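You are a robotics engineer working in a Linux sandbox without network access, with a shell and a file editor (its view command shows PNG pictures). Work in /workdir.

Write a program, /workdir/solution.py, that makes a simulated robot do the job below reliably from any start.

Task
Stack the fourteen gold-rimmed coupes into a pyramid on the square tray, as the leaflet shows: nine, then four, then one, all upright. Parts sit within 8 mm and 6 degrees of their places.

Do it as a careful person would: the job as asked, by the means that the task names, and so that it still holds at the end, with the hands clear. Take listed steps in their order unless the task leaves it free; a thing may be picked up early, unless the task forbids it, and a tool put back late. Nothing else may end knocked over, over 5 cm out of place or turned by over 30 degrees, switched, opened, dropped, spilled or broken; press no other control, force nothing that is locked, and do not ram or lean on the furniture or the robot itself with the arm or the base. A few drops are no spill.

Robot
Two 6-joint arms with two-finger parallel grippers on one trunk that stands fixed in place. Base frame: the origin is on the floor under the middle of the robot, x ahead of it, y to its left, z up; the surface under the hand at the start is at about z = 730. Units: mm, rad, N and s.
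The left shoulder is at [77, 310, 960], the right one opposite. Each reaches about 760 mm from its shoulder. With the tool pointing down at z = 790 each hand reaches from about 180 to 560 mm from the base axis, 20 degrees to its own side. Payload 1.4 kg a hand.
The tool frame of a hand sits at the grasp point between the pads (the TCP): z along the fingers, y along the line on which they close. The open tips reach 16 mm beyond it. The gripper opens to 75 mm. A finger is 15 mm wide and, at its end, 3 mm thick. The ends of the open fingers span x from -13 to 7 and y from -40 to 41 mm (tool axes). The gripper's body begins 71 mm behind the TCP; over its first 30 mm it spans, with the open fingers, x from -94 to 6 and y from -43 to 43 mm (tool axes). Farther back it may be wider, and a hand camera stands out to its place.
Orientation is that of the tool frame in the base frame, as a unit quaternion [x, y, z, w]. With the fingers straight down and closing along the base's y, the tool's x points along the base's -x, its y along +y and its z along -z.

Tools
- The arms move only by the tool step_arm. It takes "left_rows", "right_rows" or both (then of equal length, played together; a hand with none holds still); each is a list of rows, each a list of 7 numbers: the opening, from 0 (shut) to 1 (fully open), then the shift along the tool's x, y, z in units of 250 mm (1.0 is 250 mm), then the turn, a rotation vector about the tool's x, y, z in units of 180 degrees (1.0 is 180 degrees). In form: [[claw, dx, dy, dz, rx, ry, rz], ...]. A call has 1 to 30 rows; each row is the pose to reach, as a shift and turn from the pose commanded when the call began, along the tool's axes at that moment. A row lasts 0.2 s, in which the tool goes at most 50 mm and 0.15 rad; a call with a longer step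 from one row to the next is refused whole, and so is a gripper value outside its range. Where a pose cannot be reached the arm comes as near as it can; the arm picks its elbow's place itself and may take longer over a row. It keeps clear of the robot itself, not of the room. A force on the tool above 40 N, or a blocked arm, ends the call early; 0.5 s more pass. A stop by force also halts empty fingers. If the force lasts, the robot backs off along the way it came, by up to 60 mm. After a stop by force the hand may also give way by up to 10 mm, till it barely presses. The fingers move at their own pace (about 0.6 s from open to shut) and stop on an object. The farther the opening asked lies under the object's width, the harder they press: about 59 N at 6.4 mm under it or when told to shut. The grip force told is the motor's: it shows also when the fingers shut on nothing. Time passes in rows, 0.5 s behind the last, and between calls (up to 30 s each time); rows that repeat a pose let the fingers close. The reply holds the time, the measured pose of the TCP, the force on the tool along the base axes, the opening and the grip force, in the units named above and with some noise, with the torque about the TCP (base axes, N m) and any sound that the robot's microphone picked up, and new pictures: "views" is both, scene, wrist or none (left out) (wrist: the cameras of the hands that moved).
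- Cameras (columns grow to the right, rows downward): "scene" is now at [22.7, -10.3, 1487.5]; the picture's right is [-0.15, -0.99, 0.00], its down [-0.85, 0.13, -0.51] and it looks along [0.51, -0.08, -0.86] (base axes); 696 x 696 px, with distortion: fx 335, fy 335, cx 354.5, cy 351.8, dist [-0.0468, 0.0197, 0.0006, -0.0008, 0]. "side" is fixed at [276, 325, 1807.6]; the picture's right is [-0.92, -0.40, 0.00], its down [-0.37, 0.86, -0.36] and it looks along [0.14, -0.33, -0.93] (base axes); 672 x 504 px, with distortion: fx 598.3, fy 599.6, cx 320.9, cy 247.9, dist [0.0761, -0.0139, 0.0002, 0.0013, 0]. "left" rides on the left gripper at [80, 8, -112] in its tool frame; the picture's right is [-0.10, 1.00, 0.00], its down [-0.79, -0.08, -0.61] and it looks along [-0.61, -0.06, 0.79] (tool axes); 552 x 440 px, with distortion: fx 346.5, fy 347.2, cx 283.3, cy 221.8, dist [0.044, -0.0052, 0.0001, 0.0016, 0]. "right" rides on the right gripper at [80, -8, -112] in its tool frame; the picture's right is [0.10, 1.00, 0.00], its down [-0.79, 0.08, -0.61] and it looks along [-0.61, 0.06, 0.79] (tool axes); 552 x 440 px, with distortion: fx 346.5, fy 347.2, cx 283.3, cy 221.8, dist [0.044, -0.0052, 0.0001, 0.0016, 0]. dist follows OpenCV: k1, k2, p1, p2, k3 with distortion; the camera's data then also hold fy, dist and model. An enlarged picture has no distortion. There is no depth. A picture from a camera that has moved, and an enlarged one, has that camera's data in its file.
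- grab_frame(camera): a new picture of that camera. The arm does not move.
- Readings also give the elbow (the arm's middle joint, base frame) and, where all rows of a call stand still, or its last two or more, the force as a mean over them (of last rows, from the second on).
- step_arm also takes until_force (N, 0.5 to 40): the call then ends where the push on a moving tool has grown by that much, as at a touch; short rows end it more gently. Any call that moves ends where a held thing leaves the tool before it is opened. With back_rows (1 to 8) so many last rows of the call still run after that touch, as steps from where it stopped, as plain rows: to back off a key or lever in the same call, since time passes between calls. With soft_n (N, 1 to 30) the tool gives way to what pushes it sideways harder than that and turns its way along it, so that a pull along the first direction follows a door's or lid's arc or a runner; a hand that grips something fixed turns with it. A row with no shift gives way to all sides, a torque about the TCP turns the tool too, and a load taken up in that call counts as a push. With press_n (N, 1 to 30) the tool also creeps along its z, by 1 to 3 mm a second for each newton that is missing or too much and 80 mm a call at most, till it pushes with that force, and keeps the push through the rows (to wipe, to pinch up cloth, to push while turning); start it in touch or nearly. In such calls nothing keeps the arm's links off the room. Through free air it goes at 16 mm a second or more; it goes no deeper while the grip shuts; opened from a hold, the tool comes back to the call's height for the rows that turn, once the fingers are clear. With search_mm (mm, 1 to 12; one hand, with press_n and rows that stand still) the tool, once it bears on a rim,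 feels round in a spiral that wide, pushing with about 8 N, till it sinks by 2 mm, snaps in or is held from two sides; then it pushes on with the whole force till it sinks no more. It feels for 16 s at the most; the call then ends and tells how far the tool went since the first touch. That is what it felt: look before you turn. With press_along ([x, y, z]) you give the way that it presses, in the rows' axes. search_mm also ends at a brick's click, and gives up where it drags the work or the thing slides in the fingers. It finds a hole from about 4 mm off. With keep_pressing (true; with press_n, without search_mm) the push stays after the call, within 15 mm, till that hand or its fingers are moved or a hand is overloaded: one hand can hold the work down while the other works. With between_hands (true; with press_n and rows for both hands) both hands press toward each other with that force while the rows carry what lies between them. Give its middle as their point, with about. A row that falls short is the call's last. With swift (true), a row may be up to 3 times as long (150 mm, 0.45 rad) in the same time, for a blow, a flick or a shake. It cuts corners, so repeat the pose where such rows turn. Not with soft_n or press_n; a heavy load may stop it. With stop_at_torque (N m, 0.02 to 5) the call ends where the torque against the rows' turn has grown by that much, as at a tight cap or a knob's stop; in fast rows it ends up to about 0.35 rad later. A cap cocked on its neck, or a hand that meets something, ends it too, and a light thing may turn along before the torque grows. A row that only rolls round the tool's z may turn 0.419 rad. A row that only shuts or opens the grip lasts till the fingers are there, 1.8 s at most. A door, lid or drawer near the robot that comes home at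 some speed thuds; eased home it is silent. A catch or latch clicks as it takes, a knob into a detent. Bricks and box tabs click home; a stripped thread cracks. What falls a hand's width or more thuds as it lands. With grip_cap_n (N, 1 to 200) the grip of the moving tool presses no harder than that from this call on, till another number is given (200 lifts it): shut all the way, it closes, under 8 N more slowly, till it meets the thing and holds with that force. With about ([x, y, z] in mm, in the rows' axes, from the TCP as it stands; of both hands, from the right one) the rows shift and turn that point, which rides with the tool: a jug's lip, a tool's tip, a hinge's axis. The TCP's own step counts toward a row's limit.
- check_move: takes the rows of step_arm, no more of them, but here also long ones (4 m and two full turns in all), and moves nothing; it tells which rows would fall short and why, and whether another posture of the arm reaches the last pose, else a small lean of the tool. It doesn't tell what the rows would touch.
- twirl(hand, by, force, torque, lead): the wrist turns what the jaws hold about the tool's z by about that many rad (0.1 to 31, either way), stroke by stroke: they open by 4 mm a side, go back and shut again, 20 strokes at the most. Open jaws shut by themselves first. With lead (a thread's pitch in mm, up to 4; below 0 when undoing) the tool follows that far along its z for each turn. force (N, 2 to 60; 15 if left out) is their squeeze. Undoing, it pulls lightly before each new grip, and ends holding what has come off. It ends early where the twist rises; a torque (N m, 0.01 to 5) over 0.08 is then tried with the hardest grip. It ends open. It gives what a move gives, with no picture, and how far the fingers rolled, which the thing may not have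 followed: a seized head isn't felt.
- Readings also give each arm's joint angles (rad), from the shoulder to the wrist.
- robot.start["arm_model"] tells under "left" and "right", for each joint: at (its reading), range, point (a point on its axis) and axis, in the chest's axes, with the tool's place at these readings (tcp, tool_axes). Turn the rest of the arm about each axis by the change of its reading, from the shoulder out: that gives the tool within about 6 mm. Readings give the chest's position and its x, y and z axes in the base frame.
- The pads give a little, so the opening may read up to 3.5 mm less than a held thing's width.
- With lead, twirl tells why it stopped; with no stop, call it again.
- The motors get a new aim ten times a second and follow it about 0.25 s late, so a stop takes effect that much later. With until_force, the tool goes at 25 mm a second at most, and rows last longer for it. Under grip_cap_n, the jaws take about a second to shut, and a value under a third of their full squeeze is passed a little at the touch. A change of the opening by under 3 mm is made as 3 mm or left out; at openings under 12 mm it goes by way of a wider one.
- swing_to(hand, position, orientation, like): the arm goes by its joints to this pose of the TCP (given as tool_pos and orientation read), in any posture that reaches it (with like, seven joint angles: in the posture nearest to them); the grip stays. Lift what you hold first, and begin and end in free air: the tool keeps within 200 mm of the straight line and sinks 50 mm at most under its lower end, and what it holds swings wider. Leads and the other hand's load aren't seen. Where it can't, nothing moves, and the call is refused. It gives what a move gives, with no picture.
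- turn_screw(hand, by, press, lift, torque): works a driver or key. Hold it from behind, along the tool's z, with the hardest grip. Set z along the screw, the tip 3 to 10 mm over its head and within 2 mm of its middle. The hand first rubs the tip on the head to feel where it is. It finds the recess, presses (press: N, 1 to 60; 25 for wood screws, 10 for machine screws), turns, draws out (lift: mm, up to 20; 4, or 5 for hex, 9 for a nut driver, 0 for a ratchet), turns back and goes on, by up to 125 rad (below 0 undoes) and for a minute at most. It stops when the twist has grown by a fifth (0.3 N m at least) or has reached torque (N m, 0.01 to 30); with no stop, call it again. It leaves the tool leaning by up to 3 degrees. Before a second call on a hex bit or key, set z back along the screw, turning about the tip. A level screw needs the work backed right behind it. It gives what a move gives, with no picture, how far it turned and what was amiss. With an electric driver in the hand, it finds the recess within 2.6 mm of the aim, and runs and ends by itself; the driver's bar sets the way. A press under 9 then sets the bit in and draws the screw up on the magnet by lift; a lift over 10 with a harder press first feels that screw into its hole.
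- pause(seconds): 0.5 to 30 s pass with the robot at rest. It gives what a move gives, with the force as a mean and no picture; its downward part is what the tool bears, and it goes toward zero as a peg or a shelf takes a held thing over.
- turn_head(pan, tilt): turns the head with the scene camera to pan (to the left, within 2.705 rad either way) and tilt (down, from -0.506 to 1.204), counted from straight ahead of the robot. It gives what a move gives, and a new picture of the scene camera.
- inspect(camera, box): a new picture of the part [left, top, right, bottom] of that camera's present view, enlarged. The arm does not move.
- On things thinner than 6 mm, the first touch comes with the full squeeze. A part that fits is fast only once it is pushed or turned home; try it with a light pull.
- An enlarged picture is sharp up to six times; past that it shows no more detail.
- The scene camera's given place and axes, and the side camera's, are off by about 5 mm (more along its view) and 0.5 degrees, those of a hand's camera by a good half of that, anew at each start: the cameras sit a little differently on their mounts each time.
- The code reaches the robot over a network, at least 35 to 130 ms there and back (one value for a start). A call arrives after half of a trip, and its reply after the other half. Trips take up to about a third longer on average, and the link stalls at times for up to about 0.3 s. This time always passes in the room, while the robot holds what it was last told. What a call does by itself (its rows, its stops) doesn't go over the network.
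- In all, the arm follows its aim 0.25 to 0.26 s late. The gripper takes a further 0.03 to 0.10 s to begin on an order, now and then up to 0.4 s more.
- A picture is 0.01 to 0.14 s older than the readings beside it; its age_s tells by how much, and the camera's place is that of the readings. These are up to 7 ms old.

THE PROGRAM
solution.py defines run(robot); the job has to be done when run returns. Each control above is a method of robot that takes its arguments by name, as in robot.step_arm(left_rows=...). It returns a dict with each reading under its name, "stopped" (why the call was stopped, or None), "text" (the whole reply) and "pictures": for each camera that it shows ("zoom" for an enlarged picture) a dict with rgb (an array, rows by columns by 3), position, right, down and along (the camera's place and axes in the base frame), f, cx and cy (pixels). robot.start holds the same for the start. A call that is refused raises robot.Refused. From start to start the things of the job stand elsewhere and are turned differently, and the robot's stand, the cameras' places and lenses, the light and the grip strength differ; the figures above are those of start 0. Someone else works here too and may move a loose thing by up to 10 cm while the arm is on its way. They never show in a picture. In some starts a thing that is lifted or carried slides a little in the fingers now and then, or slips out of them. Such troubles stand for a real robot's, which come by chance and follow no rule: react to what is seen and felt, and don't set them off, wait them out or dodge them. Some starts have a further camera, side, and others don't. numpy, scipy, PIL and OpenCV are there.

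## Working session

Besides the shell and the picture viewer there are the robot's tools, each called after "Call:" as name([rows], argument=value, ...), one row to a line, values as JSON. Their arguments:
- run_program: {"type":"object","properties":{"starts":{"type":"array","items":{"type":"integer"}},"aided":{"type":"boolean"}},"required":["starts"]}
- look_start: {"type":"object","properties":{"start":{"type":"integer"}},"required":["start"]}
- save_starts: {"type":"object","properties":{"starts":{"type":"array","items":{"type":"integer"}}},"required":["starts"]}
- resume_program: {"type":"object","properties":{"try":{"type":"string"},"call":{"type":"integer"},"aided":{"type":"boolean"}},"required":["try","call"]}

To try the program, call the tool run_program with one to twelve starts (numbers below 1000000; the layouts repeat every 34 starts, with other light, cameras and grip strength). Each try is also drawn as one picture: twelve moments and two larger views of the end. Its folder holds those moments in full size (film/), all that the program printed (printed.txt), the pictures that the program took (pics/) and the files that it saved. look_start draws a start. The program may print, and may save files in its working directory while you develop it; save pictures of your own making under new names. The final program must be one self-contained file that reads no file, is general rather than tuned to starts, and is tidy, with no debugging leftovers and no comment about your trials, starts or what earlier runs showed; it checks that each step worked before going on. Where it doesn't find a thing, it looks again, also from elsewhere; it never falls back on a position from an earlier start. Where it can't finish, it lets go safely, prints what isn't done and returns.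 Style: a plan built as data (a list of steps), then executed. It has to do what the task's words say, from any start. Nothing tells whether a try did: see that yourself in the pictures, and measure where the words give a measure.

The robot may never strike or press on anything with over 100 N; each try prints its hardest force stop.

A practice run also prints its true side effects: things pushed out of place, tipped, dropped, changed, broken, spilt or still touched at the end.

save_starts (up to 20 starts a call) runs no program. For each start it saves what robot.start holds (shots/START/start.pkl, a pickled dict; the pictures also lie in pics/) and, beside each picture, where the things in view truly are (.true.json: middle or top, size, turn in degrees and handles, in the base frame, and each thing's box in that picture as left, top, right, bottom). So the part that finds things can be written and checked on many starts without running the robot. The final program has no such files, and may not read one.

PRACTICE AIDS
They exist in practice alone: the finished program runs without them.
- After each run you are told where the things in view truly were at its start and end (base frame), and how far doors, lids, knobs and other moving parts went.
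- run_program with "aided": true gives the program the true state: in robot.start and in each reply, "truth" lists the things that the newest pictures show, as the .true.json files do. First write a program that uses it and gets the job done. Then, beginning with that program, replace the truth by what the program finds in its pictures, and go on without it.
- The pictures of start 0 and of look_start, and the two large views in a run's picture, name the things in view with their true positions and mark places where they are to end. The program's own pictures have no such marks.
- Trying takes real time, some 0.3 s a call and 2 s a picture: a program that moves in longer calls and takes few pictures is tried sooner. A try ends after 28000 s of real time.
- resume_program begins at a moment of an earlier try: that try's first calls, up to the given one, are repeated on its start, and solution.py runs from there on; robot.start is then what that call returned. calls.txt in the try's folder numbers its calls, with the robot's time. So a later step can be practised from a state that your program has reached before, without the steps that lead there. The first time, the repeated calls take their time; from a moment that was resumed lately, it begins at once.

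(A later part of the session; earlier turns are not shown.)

```bash
cd /workdir && sed -n 420,900p dev/src.py
```

```text
                           [5, 5, 1e-3, 1e-6, 1e-6, 0.03], reach=5)
            note('view_tray', round(fit.share, 2), fit.x[:2])
            if self.rings_show(fit):
                self.tray = nudged(self.tray, fit.x)
                return view
        return None

    def rim_level(self, layer):
        """The height of a layer's rims; layer None is the bare table."""
        return self.tray[2, 3] + RIM_HEIGHT + (-TRAY_FLOOR if layer is None else layer * COUPE_HEIGHT)

    def spot(self, place, pitch=PLACE_PITCH):
        """Where the middle of the rim belongs."""
        flat = apply(self.tray, np.array([place.back, place.left, 0]) * pitch)
        return np.r_[flat[:2], self.rim_level(place.layer)]

    @staticmethod
    def coupes_in(view, z, low, high):
        """The standing coupes that a view shows with their rims at about this height."""
        score, grid = view.circle_map(RIM, z, low - 45, high + 45, 1.0)
        peaks = (score == cv2.dilate(score, np.ones((21, 21)))) & (score > 0.2)
        found = []
        for centre in grid[peaks][np.argsort(-score[peaks])[:25]]:
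            guess = pose(centre)
            fit = view.fit(lambda x: view.local(apply(nudged(guess, x), RIM_POINTS)),
                           [5, 5, 5, 0.1, 0.1, 1e-4], reach=4)
            coupe = Coupe(centre + fit.x[:3], norm(fit.x[3:5]), fit.hits / len(RIM_POINTS))
            if abs(fit.x[2]) < 15 and coupe.share > (0.55 if coupe.tilt < 0.05 else 0.8):
                found.append(coupe)
        return found

    def on_leaflet(self, points):
        """Which points are seen against the bright leaflet behind the tray, whose print has gold too."""
        light = cv2.medianBlur(self.head.rgb.mean(axis=2), 5)
        rests = np.array([self.spot(rest) - RIM_HEIGHT * UP for rest in RESTS])
        table = np.median(self.head.read(light, rests))
        bright = self.head.read(cv2.dilate(light, np.ones((15, 15))), points) > 1.45 * table
        return bright & (points[..., 0] > self.tray[0, 3] + TRAY_HALF)

    def stray_gold(self, view, low, high):
        """The places and headings at which gold of nothing known looks most like a lying rim."""
        near = view.near_gold(11)
        rims = [pose(rim) for rim in self.rims()] + self.fallen
        known = [(apply(rim, RIM_POINTS[:, 0]), 4) for rim in rims]
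        known += [(apply(self.tray, TRAY_RINGS[:, 0]), 3), (apply(self.tray, TRAY_EDGE), 9)]
        for points, width in known:
            for spot in np.rint(view.pixels(view.local(points))).astype(int).tolist():
                cv2.circle(near, spot, width, 0, -1)
        grid = lattice(np.arange(low[0], high[0], 3), np.arange(low[1], high[1], 3),
                       (self.lying_level(),)).reshape(-1, 3)
        bare = ~self.on_leaflet(grid)
        probes = np.vstack([RIM_POINTS[::4, 0], [[0, -42, 0], [0, 42, 0]]])
        weights = np.r_[np.full(18, 1 / 18), -0.4, -0.4]
        trials = []
        for heading in np.arange(0, np.pi, 0.1):
            points = grid[:, None] + probes @ (turn(heading * UP) @ turn([0, np.pi / 2, 0])).T
            score = bare * (np.maximum(view.read(near, points), 0) @ weights)
            trials.append((score.max(), grid[score.argmax()], heading))
        trials.sort(key=lambda trial: -trial[0])
        return [(score, rim, heading) for k, (score, rim, heading) in enumerate(trials)
                if score > 0.25 and all(norm(rim - other[1]) > 15 for other in trials[:k])]

    @staticmethod
    def fit_fallen(view, rim, heading):
        """A lying coupe fitted near a guess, or None. Its stem and foot tell which way it points."""
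        edges = norm(slopes(cv2.GaussianBlur(np.log(view.rgb.mean(axis=2) + 10), (0, 0), 1)), axis=2)
        edges = np.minimum(cv2.dilate(edges, np.ones((5, 5))) / 0.05, 1)
        trials = []
        for guess in (lying(rim, heading), lying(rim, heading + np.pi)):
            fit = view.fit(lambda x: view.local(apply(nudged(guess, x), RIM_POINTS)),
                           [5, 5, 1, 1e-4, 1e-4, 0.15], reach=8)
            coupe = nudged(guess, fit.x)
            glass = view.read(edges, apply(coupe, np.vstack([STEM_POINTS, FOOT_POINTS]))).mean()
            trials.append((glass, fit.hits / len(RIM_POINTS), coupe))
        glass, share, coupe = max(trials, key=lambda trial: trial[0] + trial[1])
        note('fallen?', coupe[:3, 3], np.degrees(bearing(coupe[:, 2])), [(round(float(t[0]), 2), round(t[1], 2)) for t in trials])
        return coupe if glass > 0.45 and share > 0.6 else None

    def scan_fallen(self, tiles):
        """Search views, each with the corners of its part of the table, for coupes on their sides."""
        trials = [trial for tile in tiles for trial in self.stray_gold(*tile)]
        for _, rim, heading in sorted(trials, key=lambda trial: -trial[0])[:5]:
            if self.missing() and all(norm(coupe[:3, 3] - rim) > 40 for coupe in self.fallen):
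                coupe = self.fit_fallen(self.zoom(rim[:2] - 150, rim[:2] + 150, rim[2:]), rim, heading)
                if coupe is not None:
                    self.fallen.append(coupe)

    def lying_level(self):
        return self.tray[2, 3] - TRAY_FLOOR + BOWL_RADIUS

    def on_level(self, coupe, z):
        """The coupe moved along its line of sight to the height at which it must stand."""
        eye = (self.level @ self.head.pose)[:3, 3]
        return coupe._replace(rim=eye + (coupe.rim - eye) * (z - eye[2]) / (coupe.rim[2] - eye[2]))

    def add(self, coupe, layer):
        level = self.rim_level(layer if self.beyond_tray(coupe.rim) < -18 else None)
        if abs(coupe.rim[2] - level) < 6:
            coupe = self.on_level(coupe, level)
        if any(norm(coupe.rim - rim) < 30 for rim in self.rims()):
            return
        place = min(PLACES, key=lambda place: norm(self.spot(place) - coupe.rim))
        if norm(self.spot(place) - coupe.rim) < 25:
            self.placed[place] = coupe
        else:
            self.loose.append(coupe)

    def scan(self, low, high):
        """Add the coupes that stand on a part of the table, and give the view of it."""
        z = self.rim_level(None)
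        view = self.zoom(low - 40, high + 40, (z, z - RIM_HEIGHT))
        for coupe in self.coupes_in(view, z, low, high):
            self.add(coupe, 0)
        return view

    def scan_tray(self):
        """Begin a new map with the tray and what stands on it, from the top down.

        A rim seen through a bowl above it is bent out of shape. The coupe that it
        carries shows that it still stands, so it keeps its last measure.
        """
        earlier = {place: coupe._replace(rim=apply(inv(self.tray), coupe.rim))
                   for place, coupe in self.placed.items()}
        view = self.view_tray()
        if view is None:
            raise Trouble("the tray is not in sight")
        self.loose, self.fallen, self.placed = [], [], {}
        for layer in (2, 1, 0):
            for coupe in self.coupes_in(view, self.rim_level(layer), self.tray[:2, 3] - 115, self.tray[:2, 3] + 115):
                if coupe.share > 0.85 or not self.covered(coupe.rim):
                    self.add(coupe, layer)
            for place, coupe in earlier.items():
                rim = apply(self.tray, coupe.rim)
                if place.layer == layer and self.covered(rim):
                    self.add(coupe._replace(rim=rim), layer)

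    def survey(self):
        """Look anew at the tray, at what stands on it and at the loose coupes; whether all were found."""
        before = np.array([coupe.rim[:2] for coupe in self.loose]).reshape(-1, 2)
        self.scan_tray()
        for side in (1, -1):
            group = before[side * (before[:, 1] - self.tray[1, 3]) > 0]
            if len(group):
                self.scan(group.min(axis=0) - 20, group.max(axis=0) + 20)
        size = (self.HIGH - self.LOW) / (2, 3)
        tiles = [(self.scan(low, low + size), low, low + size)
                 for low in self.LOW + size * lattice(range(2), range(3)).reshape(-1, 2) if self.missing()]
        if self.missing():
            self.scan_fallen(tiles)
        note('survey', 'loose', len(self.loose), 'fallen', len(self.fallen), 'placed', [(*(c.rim - self.spot(p, RING_PITCH))[:2].round(1).tolist(), round(float(np.degrees(c.tilt)), 1), round(c.share, 2)) for p in PLACES if (c := self.placed.get(p))])
        return not self.missing()

    def missing(self):
        return len(self.rims()) + len(self.fallen) < len(PLACES)

    def settled(self, place):
        coupe = self.placed.get(place)
        return (coupe is not None and norm(coupe.rim - self.spot(place, RING_PITCH)) < 6.5
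                and coupe.tilt < np.radians(4.5))

    def rims(self):
        return [coupe.rim for coupe in [*self.loose, *self.placed.values()]]

    def others(self, rim, apart=30):
        """The tops of all coupes but the one with this rim; a fallen one counts as a row of low ones."""
        return ([other for other in self.rims() if norm(other - rim) > apart]
                + [apply(coupe, -depth * UP) + BOWL_RADIUS * UP for coupe in self.fallen
                   for depth in (5, 45, 80) if norm(coupe[:3, 3] - rim) > 30])

    def beyond_tray(self, point):
        return np.abs(apply(inv(self.tray), point)[:2]).max() - TRAY_HALF

    def unsettled(self):
        return self.loose + [coupe for place, coupe in self.placed.items() if not self.settled(place)]

    def covered(self, rim):
        return any(other[2] > rim[2] + 30 and norm((other - rim)[:2]) < 60 for other in self.rims())

    def forget(self, rim):
        self.fallen = [coupe for coupe in self.fallen if norm(coupe[:3, 3] - rim) > 30]
        self.loose = [coupe for coupe in self.loose if norm(coupe.rim - rim) > 30]
        self.placed = {place: coupe for place, coupe in self.placed.items() if norm(coupe.rim - rim) > 30}

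    def marks(self, eye):
        """The points of rims and free rings that an eye sees from above, and not through a bowl."""
        rings = [apply(self.tray, circle(RING, np.array([place.back, place.left, 0]) * RING_PITCH))
                 for place in self.free_rings()]
        marks = np.concatenate(rings + [RIM_POINTS + rim for rim in self.rims()])
        marks = marks[eye[2] - marks[:, 0, 2] > FLATTEST_SIGHT * norm(eye - marks[:, 0], axis=1)]
        for coupe in self.fallen:
            if abs(sight_angle(coupe, eye)) > FLATTEST_SIGHT:
                marks = np.concatenate([marks, apply(coupe, RIM_POINTS)])
        for rim in self.rims():
            part = (rim[2] - 15 - marks[:, 0, 2:]) / (eye[2] - marks[:, 0, 2:])
            crossing = marks[:, 0] + part * (eye - marks[:, 0])
            marks = marks[(part[:, 0] < 0) | (norm((crossing - rim)[:, :2], axis=1) > BOWL_RADIUS)]
        return marks

    def unchanged_along(self, way):
        """Whether no coupe has turned up beside a way since the survey."""
        count, points = len(self.rims()), np.array([frame[:2, 3] for frame in way])
        self.scan(points.min(axis=0) - 60, points.max(axis=0) + 60)
        return len(self.rims()) == count


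# ---------------------------------------------------------------- an arm and its camera

class Arm:
    """One arm. Its true pose is its reading plus an error that its camera keeps measuring."""

    # Spread of the error's parts: joint zeros, shoulder place, camera seat, sag, and a local rest.
    ERROR_SPREAD = np.r_[0.02, 0.02, 0.02, 0.04, 0.04, 0.08, 12, 12, 12, 4, 4, 4, 0.01, 0.01, 0.01,
                         0.01, 0.01, 0.01, 0.9, 0.9, 0.9, 0.005, 0.005, 0.005]

    def __init__(self, robot, side):
        self.robot, self.side = robot, side
        start = robot.start
        model = start["arm_model"][side]
        chest = pose(start["chest position"], np.array(start["chest axes"]).T)
        self.moving = [k for k, (low, high) in enumerate(model["range"]) if high > low]
        self.zero, self.limits, points, axes = (np.array(model[name], float)[self.moving]
                                                for name in ("at", "range", "point", "axis"))
        self.points = apply(chest, points)
        self.axes = axes @ chest[:3, :3].T / norm(axes, axis=1, keepdims=True)
        self.home = chest @ pose(model["tcp"], Rotation.from_matrix(np.array(model["tool_axes"]).T).as_matrix())
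        self.shoulder = self.points[0]
        self.outward = np.sign(self.shoulder[1])
        self.error = np.zeros(len(self.ERROR_SPREAD))
        self.error_cov = np.diag(self.ERROR_SPREAD ** 2)
        self.read(start)
        self.command = self.last_look = self.reading
        self.opening = 1.0
        self.camera = inv(self.reading) @ View(start["pictures"][side]).pose
        self.fingers = np.eye(4)
        self.held = None
        self.picture = None

    def read(self, reply):
        axes = Rotation.from_quat(reply[self.side + "_orientation"]).as_matrix()
        self.reading = pose(reply[self.side + "_tool_pos"], axes)
        self.angles = np.array(reply[self.side + "_joint angles"])[self.moving]
        self.width = reply[self.side + "_grip_width"]

    def lag(self):
        """How far the soft joints leave the tool behind its command."""
        return (self.command - self.reading)[:3, 3]

    def forward(self, angles):
        """The tool's pose at these joint angles, and how each joint moves it."""
        frame, points, axes = np.eye(4), [], []
        for point, axis, angle in zip(self.points, self.axes, angles - self.zero):
            points.append(apply(frame, point))
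            axes.append(frame[:3, :3] @ axis)
            spin = turn(axis * angle)
            frame = frame @ pose(point - spin @ point, spin)
        tool = frame @ self.home
        return tool, np.hstack([np.cross(axes, tool[:3, 3] - points), axes]).T

    def solve(self, tool, margin=0.0):
        """Joint angles for a tool pose, kept off their limits, and whether they reach it."""
        angles = self.zero
        scale = np.array([1, 1, 1, 200, 200, 200])
        for _ in range(40):
            reached, effect = self.forward(angles)
            miss, effect = offset(tool, reached) * scale, effect * scale[:, None]
            if norm(miss) < 0.3:
                return angles, True
            step = np.linalg.solve(effect.T @ effect + 50 * np.eye(len(angles)), effect.T @ miss)
            angles = np.clip(angles + step / max(1, np.abs(step).max() / 0.5),
                             self.limits[:, 0] + margin, self.limits[:, 1] - margin)
        return angles, False

    def error_terms(self, angles):
        tool, effect = self.forward(angles)
        sag = (effect * effect[2] / 300)[:, 1:4]
        return np.hstack([effect, np.eye(6, 3), np.kron(np.eye(2), tool[:3, :3]), sag, np.eye(6)])

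    def tool(self):
        return nudged(self.reading, self.error_terms(self.angles) @ self.error)

    def hand(self):
        """Where the fingers truly are."""
        return self.tool() @ self.fingers

    def reading_for(self, hand):
        """What the tool reads when the fingers truly are at this pose."""
        tool = hand @ inv(self.fingers)
        return nudged(tool, -self.error_terms(self.solve(tool)[0]) @ self.error)

    def reaches(self, hand, bend=LEAST_BEND):
        """Whether the fingers get to this pose with the elbow bent, clear of trunk and shoulder."""
        reading = self.reading_for(hand)
        points = apply(reading, HAND_POINTS)
        angles, solved = self.solve(reading, margin=0.06)
        return (solved and angles[2] > bend and np.sin(angles[4]) > 0.3
                and norm((points - self.shoulder)[:, :2], axis=1).min() > SHOULDER_RADIUS
                and np.all((points[:, 0] > TRUNK_FRONT) | (points[:, 2] > TRUNK_TOP)))

    def rows(self, commands):
        steps = [offset(inv(self.command) @ command, np.eye(4)) for command in commands]
        return {self.side + "_rows": [[self.opening, *(step[:3] / 250).tolist(), *(step[3:] / np.pi).tolist()]
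                                      for step in steps]}

    def can_travel(self, hands):
        return "fall short" not in self.robot.check_move(**self.rows(map(self.reading_for, hands)))["text"]

    def play(self, commands, look=False, **options):
        """Send poses as rows; with look, take a picture at the end."""
        for first in range(0, len(commands), 30):
            part = commands[first:first + 30]
            if look and first + 30 >= len(commands):
                options["views"] = "wrist"
            reply = self.robot.step_arm(**self.rows(part), **options)
            self.read(reply)
            cut_short = reply["stopped"] or "out of reach" in reply["text"]
            self.command = self.reading if cut_short else part[-1]
            if cut_short or norm(self.lag() - 12 * UP) > 32:
                raise Trouble(f"the {self.side} arm stopped: {reply['stopped'] or 'it fell short'}")
        if look:
            self.picture = reply["pictures"][self.side]

    def outlook(self):
        """The last picture without the hand itself and what it holds."""
        view, seat = View(self.picture), inv(self.camera) @ self.fingers
        blade = np.vstack([[6, 58, -71], FINGER, [-90, 37.9, -71]]) - [0, (OPEN_WIDTH - self.width) / 2, 0]
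        body = np.array([[-94, -60, -71], [-94, 60, -71], [6, 60, -80], [6, -60, -80]])
        for outline in (blade, blade * [1, -1, 1], body):
            view.hide(apply(seat, outline))
        if self.held is not None:
            rim = RIM_POINTS[:, 0]
            view.hide(apply(seat @ self.held, np.vstack([1.1 * rim + 3 * UP, 0.8 * rim - 28 * UP])))
        return view

    def glide(self, commands, pace, look):
        """Go through commanded poses, easing in and out of each, at pace mm a row."""
        rows = []
        for start, end in zip([self.command] + commands, commands):
            change = offset(end, start)
            parts = np.linspace(0, 1, 2 + int(norm(change[:3]) / 30))
            angles = [self.solve(nudged(start, change * part))[0][:4] for part in parts]
            needs = np.maximum(np.abs(np.diff(angles, axis=0)).max(axis=1) * 240 / pace,
                               max(norm(change[:3]) / pace, norm(change[3:]) / 0.12, 1e-6) * parts[1])
            for count in itertools.count(1):
                speeds = np.minimum(np.minimum(np.arange(count), np.arange(count)[::-1]) + 1, 4) / 4
                if speeds.sum() >= needs.sum():
                    break
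            parts = np.interp(np.cumsum(speeds) / speeds.sum(), np.r_[0, np.cumsum(needs)] / needs.sum(), parts)
            rows += [nudged(start, change * part) for part in parts]
        self.play(rows + rows[-1:] * look, look)

    def travel(self, hands, pace, look=False):
        self.glide([self.reading_for(hand) for hand in hands], pace, look)

    def close_in(self, hand, pace=8.0):
        """Move by what is truly missing to this pose, whatever the joints lag, and look."""
        self.glide([nudged(self.command, offset(hand, self.hand()))], pace, True)

    def look_again(self):
        self.play([self.command] * 4, look=True)

    def grip(self, opening):
        self.opening = opening
        self.play([self.command] * 2, grip_cap_n=GRIP_FORCE)

    def locate(self, table):
        """Measure the hand's pose on the gold circles in its last picture; whether they fit."""
        moved = offset(self.reading, self.last_look)
        self.last_look = self.reading
        keep = np.ones(len(self.error))
        keep[-6:] = 0.85 * np.exp(-norm(moved[:3]) / 80)
        self.error *= keep
        self.error_cov = self.error_cov * np.outer(keep, keep) + np.diag((1 - keep ** 2) * self.ERROR_SPREAD ** 2)
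        terms, tool = self.error_terms(self.angles), self.tool()
        doubt = terms @ self.error_cov @ terms.T
        spread = 4 * np.sqrt(np.diag(doubt))
        marks = table.marks((tool @ self.camera)[:3, 3])
        local = apply(inv(tool @ self.camera), marks[:, 0])
        marks = marks[(local[:, 2] > 0.55 * norm(local, axis=1)) & (np.abs(norm(local, axis=1) - 260) < 200)]
        if len(marks) < 25:
            return False

        def model(x):
            return apply(inv(nudged(tool, x) @ self.camera), marks)

        view = self.outlook()
        fits = [view.fit(model, spread, reach=7)]
        if fits[0].share < (0.7 if spread[3:].max() > 0.05 else 0.5):
            fits += [view.fit(model, spread, 8, offset(camera @ inv(self.camera), tool))
                     for camera in view.likely_poses(tool @ self.camera, marks, 6)]
        fit = max(fits, key=lambda fit: fit.hits * np.all(np.abs(fit.x) < 1.5 * spread))
        note('   locate', len(fits), fit.hits, round(fit.share, 2), fit.x[:3], np.degrees(fit.x[3:]), view=view, local=model(fit.x))
        if fit.hits < 25 or fit.share < 0.4 or np.any(np.abs(fit.x) > 1.5 * spread):
            note('NOLOCATE', fit.hits, fit.share)
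            return False
        gain = self.error_cov @ terms.T @ inv(doubt + fit.cov)
        self.error += gain @ fit.x
        self.error_cov -= gain @ terms @ self.error_cov
        return True

    def find_fingers(self, views):
        """Find where the open fingers lie before the camera, from pictures with varied backgrounds."""
        mean = np.mean([np.log(view.rgb.mean(axis=2) + 10) for view in views], axis=0)
        slope = slopes(cv2.GaussianBlur(mean, (0, 0), 1.2))
        slope /= cv2.GaussianBlur(cv2.dilate(norm(slope, axis=2), np.ones((7, 7))), (0, 0), 2)[..., None] + 0.03
        seat = inv(self.camera)
        outward = normals(views[0].pixels(apply(seat, FINGER_EDGES)))
        shift = np.zeros(3)
        for steps in (np.arange(-14, 14.1, 1.0), np.arange(-1.5, 1.6, 0.25)):
            trials = shift + lattice(steps, steps, steps).reshape(-1, 3)
            spots = views[0].pixels(apply(seat, FINGER_EDGES[:, 0] + trials[:, None]))
            score = np.einsum("knj,nj->k", sample(slope, spots), outward) / len(outward)
            shift = trials[score.argmax()]
        note('fingers', self.side, shift, score.max())
        if score.max() < 0.55:
            raise Trouble(f"the {self.side} camera does not show its fingers clearly")
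        self.fingers = pose(shift)

    def sight_angle(self, rim):
        """How steeply the camera looks into a rim that is given in the fingers' frame."""
        return sight_angle(self.fingers @ rim, self.camera[:3, 3])

    def fit_rim(self, view, guess):
        """How much shows of a rim near a guess in the fingers' frame, and its pose.

        Nothing can hide the arc that faces the camera, so a fit with gaps there is false.
        """
        seat = inv(self.camera) @ self.fingers @ guess
        fit = view.fit(lambda x: apply(seat @ nudged(np.eye(4), x), RIM_POINTS),
                       [4, 4, 4, 0.06, 0.06, 1e-4], reach=7)
        change = nudged(np.eye(4), fit.x)
        gold = sample(view.gold, view.pixels(apply(seat @ change, NEAR_ARC))[None]) > 0.12
        return (gold.mean() > 0.85) * fit.hits / len(RIM_POINTS), guess @ change

    def likely_holds(self, view, count):
        """Poses into which the coupe may have slid or swung, that lay its rim on gold."""
        seat, near = inv(self.camera) @ self.fingers, view.near_gold(21)
        centres = lattice(np.arange(-24, 15, 2), (-3, 0, 3), np.arange(-22, 25, 2)).reshape(-1, 3)
        trials = []
        for swing in np.arange(-1.0, 1.01, 0.1):
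            axes = turn([0, swing, 0]) @ self.held[:3, :3]
            points = RIM_POINTS[::2, 0] @ axes.T + centres[:, None]
            score = sample(near, view.pixels(apply(seat, points))).mean(axis=1) - 0.1 * abs(swing)
            trials += [(score[k], pose(centres[k], axes)) for k in np.argsort(-score)[:3]]
        trials.sort(key=lambda trial: -trial[0])
        return [rim for _, rim in trials if abs(self.sight_angle(rim)) > 0.08][:count]

    def track_held(self):
        """Measure the coupe between the fingers in the last picture; whether it shows.

        A rim seen edge-on tells no more than its height, and one behind its bowl nothing.
        """
        if self.sight_angle(self.held) < -0.4:
            return False
        view = View(self.picture)
        share, rim = self.fit_rim(view, self.held)
        if share < 0.7:
            fits = [self.fit_rim(view, guess) for guess in self.likely_holds(view, 18)]
            other = max(fits, key=lambda fit: (fit[0] * (abs(self.sight_angle(fit[1])) > 0.05)
                                               - 0.25 * tilt_of(inv(self.held) @ fit[1])))
            if other[0] > max(share + 0.2, 0.5):
                share, rim = other
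        note('   held', round(share, 2), offset(rim, self.held)[:3], np.degrees(offset(rim, self.held)[3:]), round(self.sight_angle(rim), 2), share=share, rim=rim)
        if norm(offset(rim, self.held)[:3]) > 5 or norm(offset(rim, self.held)[3:]) > 0.1: note('SLID', share, self.held[:3, 3], rim[:3, 3], np.degrees(offset(rim, self.held)[3:]))
        edge_on = abs(self.sight_angle(rim)) < FLATTEST_SIGHT
        if share < (0.3 if edge_on else 0.45):
            note('NORIM', share)
            return False
        self.held = self.held @ pose((inv(self.held) @ rim)[2, 3] * UP) if edge_on else rim
        return True

    def holds_bowl(self):
        return abs(self.width - (2 * BOWL_RADIUS - 2)) < 5

    def tucked(self, heading):
        """The hand drawn in toward the shoulder, above everything on the table."""
        return grip_pose(self.shoulder + 230 * toward(heading) + 85 * UP, heading, 0.35)

    def tucked_before(self, hand):
        return self.tucked(bearing(hand[:3, 3] - self.shoulder))

    def park(self, spread=0.8):
```

```bash
cd /workdir && sed -n 900,1389p dev/src.py
```

```text
    def park(self, spread=0.8):
        """Draw the hand in and swing it out of the head camera's sight."""
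        rest = self.tucked(spread * self.outward)
        if norm(offset(rest, self.hand())[:3]) > 20:
            self.travel([self.tucked_before(self.hand()), rest], 42)


# ---------------------------------------------------------------- choosing a coupe and its way

class Planner:
    """Finds the transfers by which one arm could bring a coupe to one place."""

    def __init__(self, table, arm, place, bend):
        self.table, self.arm, self.place, self.bend = table, arm, place, bend
        self.spot = table.spot(place)

    def front_of(self, point):
        """The point, drawn toward the shoulder until it is well before the leaflet behind the tray."""
        beyond = point[0] - (self.table.tray[0, 3] + 60)
        ray = (point - self.arm.shoulder) * [1, 1, 0]
        return point - ray * beyond / ray[0] if beyond > 25 else point

    def route(self, start, end, rims, room):
        """The shortest level way for a coupe that keeps room from all others, or None."""
        centres = np.array([rim[:2] for rim in rims]).reshape(-1, 2)
        ring = np.array([toward(a)[:2] for a in np.arange(12) * np.pi / 6]) * (room + 4)
        nodes = np.vstack([start[:2], end[:2], self.front_of(start)[:2], (centres[:, None] + ring).reshape(-1, 2)])
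        legs = nodes[None] - nodes[:, None]
        length = norm(legs, axis=-1) + 1e-6
        free = np.ones(length.shape, bool)
        for centre in centres:
            part = np.clip(np.einsum("ijk,ik->ij", legs, centre - nodes) / length ** 2, 0, 1)
            least = min(room, norm(centre - start[:2]) - 1, norm(centre - end[:2]) - 1)
            free &= norm(nodes[:, None] + part[..., None] * legs - centre, axis=-1) > least
        behind = nodes[:, 0] > self.table.tray[0, 3] + 85
        ray = (start - self.arm.shoulder)[:2]
        along_arm = np.abs(legs @ ray) > 0.9 * length * norm(ray)
        free &= along_arm | ~(behind[:, None] | behind[None])
        off_table = nodes[:, 0] < min(start[0], end[0], self.table.tray[0, 3] - 110) - 10
        free &= ~(off_table[:, None] | off_table[None])
        cost, previous = dijkstra((length + 40) * free, indices=0, return_predecessors=True)
        if not np.isfinite(cost[1]):
            return None
        way = [1]
        while way[-1] != 0:
            way.append(previous[way[-1]])
        return nodes[way[::-1]]

    def gate(self, rim, rims):
        """A free spot beside the tray at which a coupe for an upper layer is lifted."""
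        for left, back in itertools.product((160, 220), (0, -50, 50, -100)):
            gate = apply(self.table.tray, np.array([110 * self.place.back + back, self.arm.outward * left, 0]))
            if norm((gate - rim)[:2]) < 50:
                break
            if all(norm((gate - other)[:2]) > 75 for other in rims):
                return gate
        return self.front_of(rim)

    def halt(self, start, end):
        """Where a long, low leg stops before the tray's edge for a look at the hold, if anywhere."""
        points = np.linspace(start, end, 40)
        outside = list(itertools.takewhile(lambda point: self.table.beyond_tray(point) > FOOT_RADIUS + 10, points))
        crosses = self.place.layer == 0 and len(outside) < len(points)
        return [point for point in outside[-1:] if crosses and norm(point - start) > 30]

    def way(self, rim, heading, rims):
        """The rim's way from above where it stands to above its place, and the cost of that way."""
        low = max(rim[2] + 15, self.table.rim_level(None) + CARRY)
        if not self.place.layer:
            last = gate = np.r_[(self.spot - 6 * toward(heading))[:2], low]
        else:
            last, gate = self.spot + 42 * UP, self.gate(rim, rims)
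        if norm((rim - self.spot)[:2]) < 30:
            return [np.r_[rim[:2], last[2]], last], 0
        level = [other for other in rims if other[2] > last[2] - COUPE_HEIGHT]
        above = self.route(gate, last, level, 70) if self.place.layer else [gate[:2]]
        for room, penalty in ((76, 0), (66, 150)):
            below = self.route(rim, gate, rims, room)
            if below is not None and above is not None:
                way = [np.r_[point, low] for point in below] + [np.r_[point, last[2]] for point in above]
                break
        else:
            high, penalty = max(other[2] for other in rims) + COUPE_HEIGHT + 25, 1000
            way = [np.r_[rim[:2], low], *(np.r_[point[:2], high] for point in (rim, self.front_of(rim), last)), last]
        way = way[:1] + [point for a, b in zip(way, way[1:]) if norm(b - a) > 1 for point in (*self.halt(a, b), b)]
        return way, penalty + norm(np.diff(way, axis=0), axis=1).sum()

    def heading(self, rim, lean, rims):
        """The reachable heading at which the hand has most room round a bowl, and that room."""
        arm = self.arm
        straight = bearing(rim - arm.shoulder)
        angles, solved = arm.solve(arm.reading_for(grip_pose(rim + HOVER * UP, straight, lean)))
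        if not solved or angles[2] < self.bend:
            return None, 0
        options = []
        for swing in np.radians(np.arange(-75, 76, 3)):
            room = clearance(grip_pose(rim, straight + swing, lean), rims)
            options.append((min(room, 14) - 8 * abs(swing), straight + swing, room))
        for _, heading, room in sorted(options, reverse=True):
            hands = (grip_pose(rim + rise * UP, heading, lean) for rise in (HOVER, -5))
            if room > 0 and all(arm.reaches(hand, self.bend) for hand in hands):
                return heading, room
        return None, 0

    def options(self, candidates):
        """Transfers of the coupes with these rims, each with its cost."""
        for rank, lean in enumerate(LEANS if self.place in PLACES else REST_LEANS):
            if self.place.back == 1 and lean < LEANS[0]:
                continue
            last, end_room = self.heading(self.spot, lean, self.table.others(self.spot, 2 * BOWL_RADIUS))
            for rim in candidates if last is not None else ():
                rims = self.table.others(rim)
                first, room = self.heading(rim, lean, rims)
                if first is None or not self.is_free(58, rim):
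                    continue
                points, cost = self.way(rim, last, rims)
                run = np.r_[0, np.cumsum(norm(np.diff(points, axis=0), axis=1))] + 1e-6
                way = [upright(point, first + (last - first) * part) for point, part in zip(points, run / run[-1])]
                cost += (40 * rank + 40 * max(0, 10 - room) + 100 * max(0, 4 - end_room)
                         + 5 * min(norm((rim - self.arm.shoulder)[:2]), 310))
                hold = inv(grip_pose(np.zeros(3), 0, lean))
                yield cost, Transfer(self.arm, self.place, hold, UP, upright(rim, first), way, upright(self.spot, last))

    def feasible(self, transfer):
        """Whether the hand keeps off the other coupes and the robot all the way there and back."""
        arm = self.arm
        coupes = [shifted(transfer.start, HOVER * transfer.approach), transfer.start, *transfer.way, transfer.end, raised(transfer.end, HOVER)]
        hands = [coupe @ inv(transfer.hold) for coupe in coupes]
        path = [arm.tucked_before(hands[0]), *hands, arm.tucked_before(hands[-1])]
        rims = self.table.others(transfer.start[:3, 3])
        strayed = [shifted(hand, -6 * (UP + toward(bearing(hand[:3, 3] - arm.shoulder)))) for hand in path]
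        return (all(clearance(hand, rims) > 0 for hand in between(path, 20)) and all(arm.reaches(hand, self.bend) for hand in hands)
                and arm.can_travel(strayed))

    def best(self, candidates):
        options = sorted(self.options(candidates), key=lambda option: option[0])
        return next((transfer for _, transfer in options if self.feasible(transfer)), None)

    def by_way_of_rest(self, candidates, fetcher):
        """A transfer by the fetching arm to a free spot from which the place can be reached."""
        for rest in RESTS:
            planner = Planner(self.table, fetcher, rest, self.bend)
            if planner.is_free(85, self.spot) and self.best([planner.spot]):
                transfer = planner.best(candidates)
                if transfer:
                    return transfer
        return None

    def is_free(self, room, rim):
        """Whether the place has this much room once the coupe with this rim is gone."""
        return all(norm((other - self.spot)[:2]) > room or other[2] < self.spot[2] - 50
                   for other in self.table.others(rim))

    def turning(self, fallen, lean):
        """Transfers that take a fallen coupe by its bowl and turn it on the way to the place.

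        A hand that slants along the coupe sets it upright. One that is more
        square to it can only lay it down again, pointing another way.
        """
        arm, rims = self.arm, self.table.others(fallen[:3, 3])
        hand = grip_pose(-5 * UP, 0, lean) @ pose((-2.5, 0, -6))
        roll = upright((0, 0, 0), np.pi * (lean < 0))
        start = fallen @ roll
        headings = bearing(self.spot - arm.shoulder) + np.radians(np.arange(-105, 106, 15))
        if lean in RIGHTING_LEANS:
            approach = np.r_[0.8 * fallen[:2, 2], 1]
            ends = [upright(self.spot, heading) for heading in headings]
        else:
            approach, spot = UP, np.r_[self.spot[:2], self.table.lying_level()]
            ends = [lying(spot, heading + np.pi * (lean < 0)) @ roll for heading in headings[1::2]]

        def fits(coupe):
            return clearance(coupe @ hand, rims) > 4 and arm.reaches(coupe @ hand, self.bend)

        if self.is_free(85, fallen[:3, 3]) and fits(start) and fits(shifted(start, HOVER * approach)):
            for end in sorted(ends, key=lambda end: norm(offset(end, start)[3:])):
                way = [raised(start, 55 if lean in RIGHTING_LEANS else CARRY), raised(end, CARRY)]
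                if self.table.beyond_tray(apply(end, -RIM_HEIGHT * UP)) > 35 and all(
                        distances(apply(coupe, GLASS_POINTS), rims).min() > 2 and fits(coupe)
                        for coupe in between([end, *way[::-1]], 25)):
                    yield Transfer(arm, self.place, inv(hand), approach, start, way, end)


# ---------------------------------------------------------------- the job

class Job:
    # Head pan and tilt, and how far the arms are swung aside.
    VIEWPOINTS = [(-0.1, 1.0, 0.8), (0.25, 1.1, 1.2), (-0.45, 0.9, 1.2), (-0.1, 1.0, 1.2)]

    def __init__(self, robot):
        self.table = Table(robot)
        self.arms = {side: Arm(robot, side) for side in ("left", "right")}
        self.mapped = False
        self.calibrated = set()

    # -- choosing

    def side_of(self, rim):
        return "left" if apply(inv(self.table.tray), rim)[1] > 0 else "right"

    def side_for(self, place):
        """The side whose coupes should fill a place, so that each arm keeps enough for its own side."""
        if place.left:
            return "left" if place.left > 0 else "right"
        table = self.table
        unfilled = [other for other in PLACES if not table.settled(other)]
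        spare = (sum(self.side_of(coupe.rim) == "left" for coupe in table.loose)
                 - sum(other.left > 0 for other in unfilled))
        middle = sorted((other for other in unfilled if other.left == 0), key=lambda other: (other.layer, other.back),
                        reverse=bool(table.tray[1, 3] > 0))
        return "left" if middle.index(place) < spare else "right"

    def turnings(self, fallen, leans):
        """The feasible transfers of a fallen coupe to the spots beside the tray, the nearest first."""
        arms = sorted(self.arms.values(), key=lambda arm: norm(arm.shoulder - fallen[:3, 3]))
        rests = sorted(RESTS, key=lambda rest: norm(self.table.spot(rest) - fallen[:3, 3]))
        for lean, arm, rest in itertools.product(leans, arms, rests):
            if rest.left * arm.outward > 0:
                planner = Planner(self.table, arm, rest, LEAST_BEND)
                yield from filter(planner.feasible, planner.turning(fallen, lean))

    def choose_fallen(self):
        """A transfer that stands up a fallen coupe, or lays it where that can be done; else None."""
        fallen = self.table.fallen
        for k, coupe in enumerate(fallen):
            for transfer in self.turnings(coupe, RIGHTING_LEANS):
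                note('RIGHTING', transfer.arm.side, inv(transfer.hold)[:3, 2], coupe[:3, 3], np.degrees(bearing(coupe[:, 2])), transfer.end[:3, 3], np.degrees(bearing(transfer.end[:, 1])) - 90)
                return transfer
            for transfer in itertools.islice(self.turnings(coupe, TURNING_LEANS), 40):
                fallen[k] = lying(transfer.end[:3, 3], bearing(transfer.end[:, 2]))
                leads_on = any(self.turnings(fallen[k], RIGHTING_LEANS))
                fallen[k] = coupe
                if leads_on:
                    note('TURNING', transfer.arm.side, inv(transfer.hold)[:3, 2], coupe[:3, 3], np.degrees(bearing(coupe[:, 2])), transfer.end[:3, 3], np.degrees(bearing(transfer.end[:, 2])))
                    return transfer
        return None

    def choose(self, place):
        """The next transfer toward filling a place; a coupe that is in the way there is taken for it."""
        table, spot = self.table, self.table.spot(place)
        movable = [coupe.rim for coupe in table.unsettled()]
        in_the_way = [rim for rim in movable
                      if norm((rim - spot)[:2]) < 2 * BOWL_RADIUS + 2 and rim[2] > spot[2] - 50]
        own, other = sorted(self.arms.values(), key=lambda arm: arm.side != self.side_for(place))
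        pairs = (own, own), (other, other), (other, own), (own, other)
        for bend, (fetcher, placer) in itertools.product((EASY_BEND, LEAST_BEND), pairs):
            rims = [rim for rim in in_the_way or movable
                    if self.side_of(rim) == fetcher.side and not table.covered(rim)]
            planner = Planner(table, placer, place, bend)
            transfer = rims and (planner.best(rims) or planner.by_way_of_rest(rims, fetcher))
            if transfer:
                note('CHOSE' if transfer.place == place else 'RELAY', place.name, transfer.arm.side, transfer.start[:3, 3], np.degrees([np.pi - tilt_of(transfer.hold), bearing(transfer.start[:, 0]), bearing(transfer.end[:, 0])]), clearance(transfer.start @ inv(transfer.hold), table.others(transfer.start[:3, 3])), clearance(transfer.end @ inv(transfer.hold), table.others(transfer.start[:3, 3])), [w[:3, 3].round().tolist() for w in transfer.way], bend)
                return transfer
        raise Trouble("no coupe can be brought there")

    # -- handling one coupe

    def sight(self, arm, coupe):
        """The rim of a standing coupe in the fingers' frame.

        A hand that leans far sees the rim edge-on at last, and goes by its readings from there.
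        """
        for attempt in range(2):
            if attempt:
                arm.look_again()
            located = arm.locate(self.table)
            expected = inv(arm.hand()) @ coupe
            if arm.sight_angle(expected @ pose(4 * UP)) < FLATTEST_SIGHT:
                return expected
            share, seen = arm.fit_rim(View(arm.picture), expected)
            note('   rim', round(share, 2), offset(seen, expected)[:3], np.degrees(offset(seen, expected)[3:]))
            if located and share > 0.5:
                return seen
        raise Trouble("the coupe is not where it was")

    def pick(self, transfer):
        """Close in on a bowl under the hand camera's eye and grip it."""
        arm, coupe, table = transfer.arm, transfer.start, self.table

        def above(rise):
            return shifted(coupe, rise * transfer.approach) @ inv(transfer.hold)

        arm.travel([arm.tucked_before(above(HOVER)), above(HOVER)], 42, look=True)
        for rise, next_rise, slack in ((HOVER, 32, np.inf), (32, 0, 2.5), (0, None, 1.8)):
            for attempt in range(5):
                seen = self.sight(arm, coupe)
                if norm(offset(arm.hand() @ seen, transfer.start)[:3]) > 8:
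                    raise Trouble("the coupe has been moved")
                coupe = pose((arm.hand() @ seen)[:3, 3], coupe[:3, :3])
                miss = offset(above(rise), arm.hand())
                note('  pick', rise, coupe[:3, :3].T @ miss[:3], np.degrees(miss[3:]), offset(coupe, transfer.start)[:3])
                if attempt == 4 or (norm(miss[:2]) < slack and abs(miss[2]) < 1.5 * slack):
                    break
                arm.close_in(above(rise))
            if next_rise is not None:
                arm.close_in(above(next_rise))
        if not table.unchanged_along(transfer.way):
            raise Trouble("another coupe has been moved")
        arm.grip(0.0)
        note('  width', arm.width)
        if not arm.holds_bowl():
            raise Trouble("the fingers did not close on the bowl")
        arm.held = seen
        table.forget(coupe[:3, 3])

    def watch_held(self, arm):
        """Measure the coupe in the fingers and the hand in the room; whether both showed."""
        if not arm.holds_bowl():
            raise Trouble("the coupe has left the fingers")
        return all([arm.track_held(), arm.locate(self.table)])

    def carry(self, transfer, coupe, pace):
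        """Bring the held rim to a point of its way, with the hand leaning as planned."""
        arm = transfer.arm
        hold = pose(arm.held[:3, 3], transfer.hold[:3, :3])
        arm.travel([raised(coupe, max(arm.lag()[2], 0)) @ inv(hold)], pace, look=True)
        seen = self.watch_held(arm)
        note('  carry', offset(arm.hand() @ arm.held, coupe)[:3], np.degrees(tilt_of(arm.hand() @ arm.held)), 'held', arm.held[:3, 3], arm.width)
        return seen

    def check_hold(self, transfer, here):
        """A coupe that has slid is not lifted high, nor taken where the hand no longer fits."""
        arm = transfer.arm
        slide, hand = offset(arm.held, transfer.hold), transfer.end @ inv(arm.held)
        if norm(slide[:3]) < 8 and norm(slide[3:]) < 0.15:
            return
        if (norm(slide[:3]) > 16 or norm(slide[3:]) > 0.25 or here[2, 3] < transfer.end[2, 3]
                or clearance(hand, self.table.others(transfer.start[:3, 3])) < 0
                or not arm.reaches(raised(hand, 30))):
            raise Trouble("the coupe slid in the fingers")

    def set_down(self, arm, end):
        """Line the coupe up just above its spot, then lower it until it stands."""
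        def move(rise):
            arm.close_in(raised(end, rise) @ inv(arm.held), pace=5)
            self.watch_held(arm)
            miss = offset(arm.hand() @ arm.held, end)
            note('  lower', rise, end[:3, :3].T @ miss[:3], np.degrees(end[:3, :3].T @ miss[3:]), 'held', arm.held[:3, 3], 'lag', offset(arm.reading, arm.command)[:3])
            return miss

        def line_up(rise, slack):
            for _ in range(5):
                miss = move(rise)
                if norm(miss[:2]) < slack and abs(miss[2] - rise) < 2 * slack:
                    return

        line_up(16, 2.2)
        for _ in range(3):
            line_up(4.5, 1.2)
            miss = move(-1)
            if miss[2] > 2:
                miss = move(0)
            if norm(miss[:2]) < 2.6 and miss[2] < 3:
                return
        if norm(miss[:3]) > 7:
            raise Trouble("the coupe does not come to stand")

    @staticmethod
    def let_go(arm):
        """Open the fingers and draw them up, clear of the bowls."""
        if arm.opening < 1:
            arm.grip(1.0 if arm.width > 15 else 0.25)
        arm.held = None
        back = toward(bearing(arm.hand()[:3, 0]))
        arm.glide([shifted(arm.command, HOVER * UP + 5 * back)], 12, False)
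        arm.opening = 1.0

    def put_back(self, transfer, passed):
        """Retrace the way, and stand the coupe where it stood, as upright as the hand can get it."""
        arm = transfer.arm
        while len(passed) > 1:
            self.carry(transfer, passed.pop(), 20)
        self.carry(transfer, transfer.way[0], 20)
        swing = offset(transfer.start @ inv(transfer.hold) @ arm.held, transfer.start)[3:]
        for part in np.linspace(0, 1, 6):
            end = nudged(transfer.start, np.r_[0, 0, 0, part * swing])
            hand = end @ inv(arm.held)
            if (np.pi - tilt_of(hand) < max(REST_LEANS) and arm.reaches(raised(hand, 16))
                    and clearance(hand, self.table.others(end[:3, 3])) > 0):
                break
        self.set_down(arm, end)

    def deliver(self, transfer):
        """Carry the held coupe to its place; if that fails, put it back."""
        arm, passed = transfer.arm, []
        try:
            for coupe in transfer.way:
                seen = self.carry(transfer, coupe, 26 if passed else 14)
                passed.append(coupe)
                self.check_hold(transfer, coupe)
            if transfer.place in PLACES and not seen:
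                arm.look_again()
                if not self.watch_held(arm):
                    raise Trouble("the hand camera does not show the coupe over its place")
            self.set_down(arm, transfer.end)
        except Trouble as trouble:
            note('TROUBLE deliver', trouble, arm.width)
            for _ in range(3):
                with contextlib.suppress(Trouble):
                    if arm.holds_bowl():
                        self.put_back(transfer, passed)
                    break
            raise

    def move(self, transfer):
        try:
            self.pick(transfer)
            self.deliver(transfer)
        finally:
            self.let_go(transfer.arm)

    # -- steps and their checks

    def map_table(self, _=None):
        """Survey the table, from further viewpoints if something is missing."""
        self.mapped = False
        for pan, tilt, spread in self.VIEWPOINTS:
            for arm in self.arms.values():
                arm.park(spread)
            self.table.face(pan, tilt)
            try:
                complete = self.table.survey()
            except Trouble:
                continue
            self.mapped = True
            if complete:
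                return
        if not self.mapped:
            raise Trouble("the tray is not in sight")

    def is_mapped(self, _):
        return self.mapped

    def calibrate(self, side):
        """Show a hand's camera the tray from a few poses, to learn the arm's error and its fingers."""
        arm, table = self.arms[side], self.table
        centre = table.tray[:3, 3]
        straight = bearing(centre - arm.shoulder)
        span = norm((centre - arm.shoulder)[:2])
        top = max([table.rim_level(0)] + [rim[2] for rim in table.rims()])
        views, located = [], 0
        arm.travel([arm.tucked(straight)], 42)
        for swing, reach, rise, lean in ((0, max(span - 190, 250), 115, 0.25), (0, span - 110, 85, 0.5), (0, span - 40, 85, 0.7),
                                         (0.3, 330, 75, 0.55), (0.6, 330, 75, 0.45), (0.5, 260, 75, 0.3)):
            heading = straight + arm.outward * swing
            point = np.r_[(arm.shoulder + reach * toward(heading))[:2], top + rise]
            arm.travel([grip_pose(point, heading - arm.outward * swing / 3, lean)], 42, look=True)
            located += arm.locate(table)
            views.append(View(arm.picture))
        self.map_table()
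        if located < 3:
            raise Trouble(f"the {side} camera did not find the gold circles")
        arm.find_fingers(views)
        self.calibrated.add(side)

    def is_calibrated(self, side):
        return side in self.calibrated

    def fill(self, place):
        try:
            self.move(self.choose_fallen() or self.choose(place))
        finally:
            self.map_table()

    def is_filled(self, place):
        return self.table.settled(place)


PLAN = [
    Step("find the tray and the coupes", Job.map_table, Job.is_mapped, None, 4),
    *(Step(f"calibrate the {side} hand", Job.calibrate, Job.is_calibrated, side, 3) for side in ("left", "right")),
    *(Step(f"set a coupe: {place.name}", Job.fill, Job.is_filled, place, 8) for place in PLACES),
]


def run(robot):
    """Always work on the first step whose check fails, until none does."""
    job, tries = Job(robot), Counter()
    while undone := [step for step in PLAN if not step.check(job, step.subject)]:
        step = undone[0]
        if tries[step] == step.tries:
            print("Not done:", "; ".join(step.name for step in undone))
            return
        tries[step] += 1
        try:
            step.action(job, step.subject)
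        except (Trouble, robot.Refused) as trouble:
            note('TROUBLE', step.name, trouble)
            print(f"{step.name}: {trouble}")
    print("The pyramid stands.")
```

```bash
cd /workdir && cat dev/inject.py dev/build.sh dev/build_inject.sh dev/sm.sh dev/rec.py dev/score.py
```

```text
# ======== development: tip coupes over to practise the recovery
_deliver = Job.deliver; _count = [0]
def _tipping(self, transfer):
    arm, table = transfer.arm, self.table
    rng = np.random.default_rng(int(abs(transfer.start[0, 3]) * 1000))
    if transfer.place in PLACES:
        _count[0] += 1
        if _count[0] in (6, 9, 12, 14, 16, 19):
            rims = table.others(transfer.start[:3, 3]); foot = apply(transfer.start, -RIM_HEIGHT * UP)
            for phi in rng.uniform(-np.pi, np.pi, 30):
                tip = pose(foot + 22 * UP, turn(np.cross(UP, toward(phi)) * 0.75)) @ pose(-foot) @ transfer.start
                hand = tip @ inv(transfer.hold); flat = apply(lying(foot + 115 * toward(phi) + 31 * UP, phi), GLASS_POINTS)
                if (arm.reaches(hand) and arm.reaches(raised(hand, 55)) and clearance(hand, rims) > 8 and apply(hand, HAND_POINTS)[:, 2].min() > foot[2] + 25
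                        and distances(flat, rims).min() > 5 and min(table.beyond_tray(p) for p in flat) > 5 and -150 < flat[:, 0].min() - table.tray[0, 3] and flat[:, 0].max() < 640):
                    arm.travel([raised(transfer.start, 22) @ inv(transfer.hold), hand], 14)
                    note('INJECT', foot, np.degrees(phi)); arm.grip(1.0)
                    raise Trouble('tipped on purpose')
    _deliver(self, transfer)
Job.deliver = _tipping
cd /workdir; cat dev/src.py dev/wrap.py > solution.py; python3 -c "import ast;ast.parse(open('solution.py').read())"
cd /workdir; cat dev/src.py dev/inject.py dev/wrap.py > solution.py; python3 -c "import solution"
for d in "$@"; do echo "== $d  pick $(grep -c ' pick ' $d/log.txt) lower $(grep -c ' lower ' $d/log.txt) wide $(grep -c 'locate [2-9]' $d/log.txt) rimwide $(grep -c ' rim 16' $d/log.txt) checks $(grep -c 'check_move' $d/calls.txt) $(grep fingers $d/log.txt | grep -v TROUBLE | sed 's/.*fingers//' | tr '\n' ' ')"; grep "SLID\|NOLOCATE\|NORIM\|TROUBLE\|REFUSED\|TEXT step" $d/log.txt | cut -c1-220 | head -${N:-8}; done
import pickle,glob,numpy as np,cv2,os
def load(run):
    calls=pickle.load(open(run+'/calls.pkl','rb'))
    files=sorted(glob.glob(run+'/pics/*.png'),key=lambda f:(int(os.path.basename(f).split('_')[0]),f))
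    by={}
    for f in files: by.setdefault(os.path.basename(f)[:-4].split('_')[1],[]).append(f)
    for name,k,r in calls:
        if isinstance(r,dict):
            for c,p in r['pictures'].items():
                p['file']=by[c].pop(0) if by.get(c) else None
    return calls
def pic(call,cam=None):
    P=call[2]['pictures']; p=dict(P[cam] if cam else next(iter(P.values())))
    p['rgb']=cv2.imread(p['file'])[...,::-1].copy(); return p
def full(call):
    r=dict(call[2]); r['pictures']={c:pic(call,c) for c in r['pictures']}; return r
import sys,re,numpy as np
for d in sys.argv[1:]:
    L=[l for l in open(d+'/log.txt') if 'survey' in l][-1]; P=np.array(eval(L.split('placed')[1]))
    print(d,len(P),'max',np.hypot(P[:,0],P[:,1]).max().round(1),'tilt',P[:,2].max())
```

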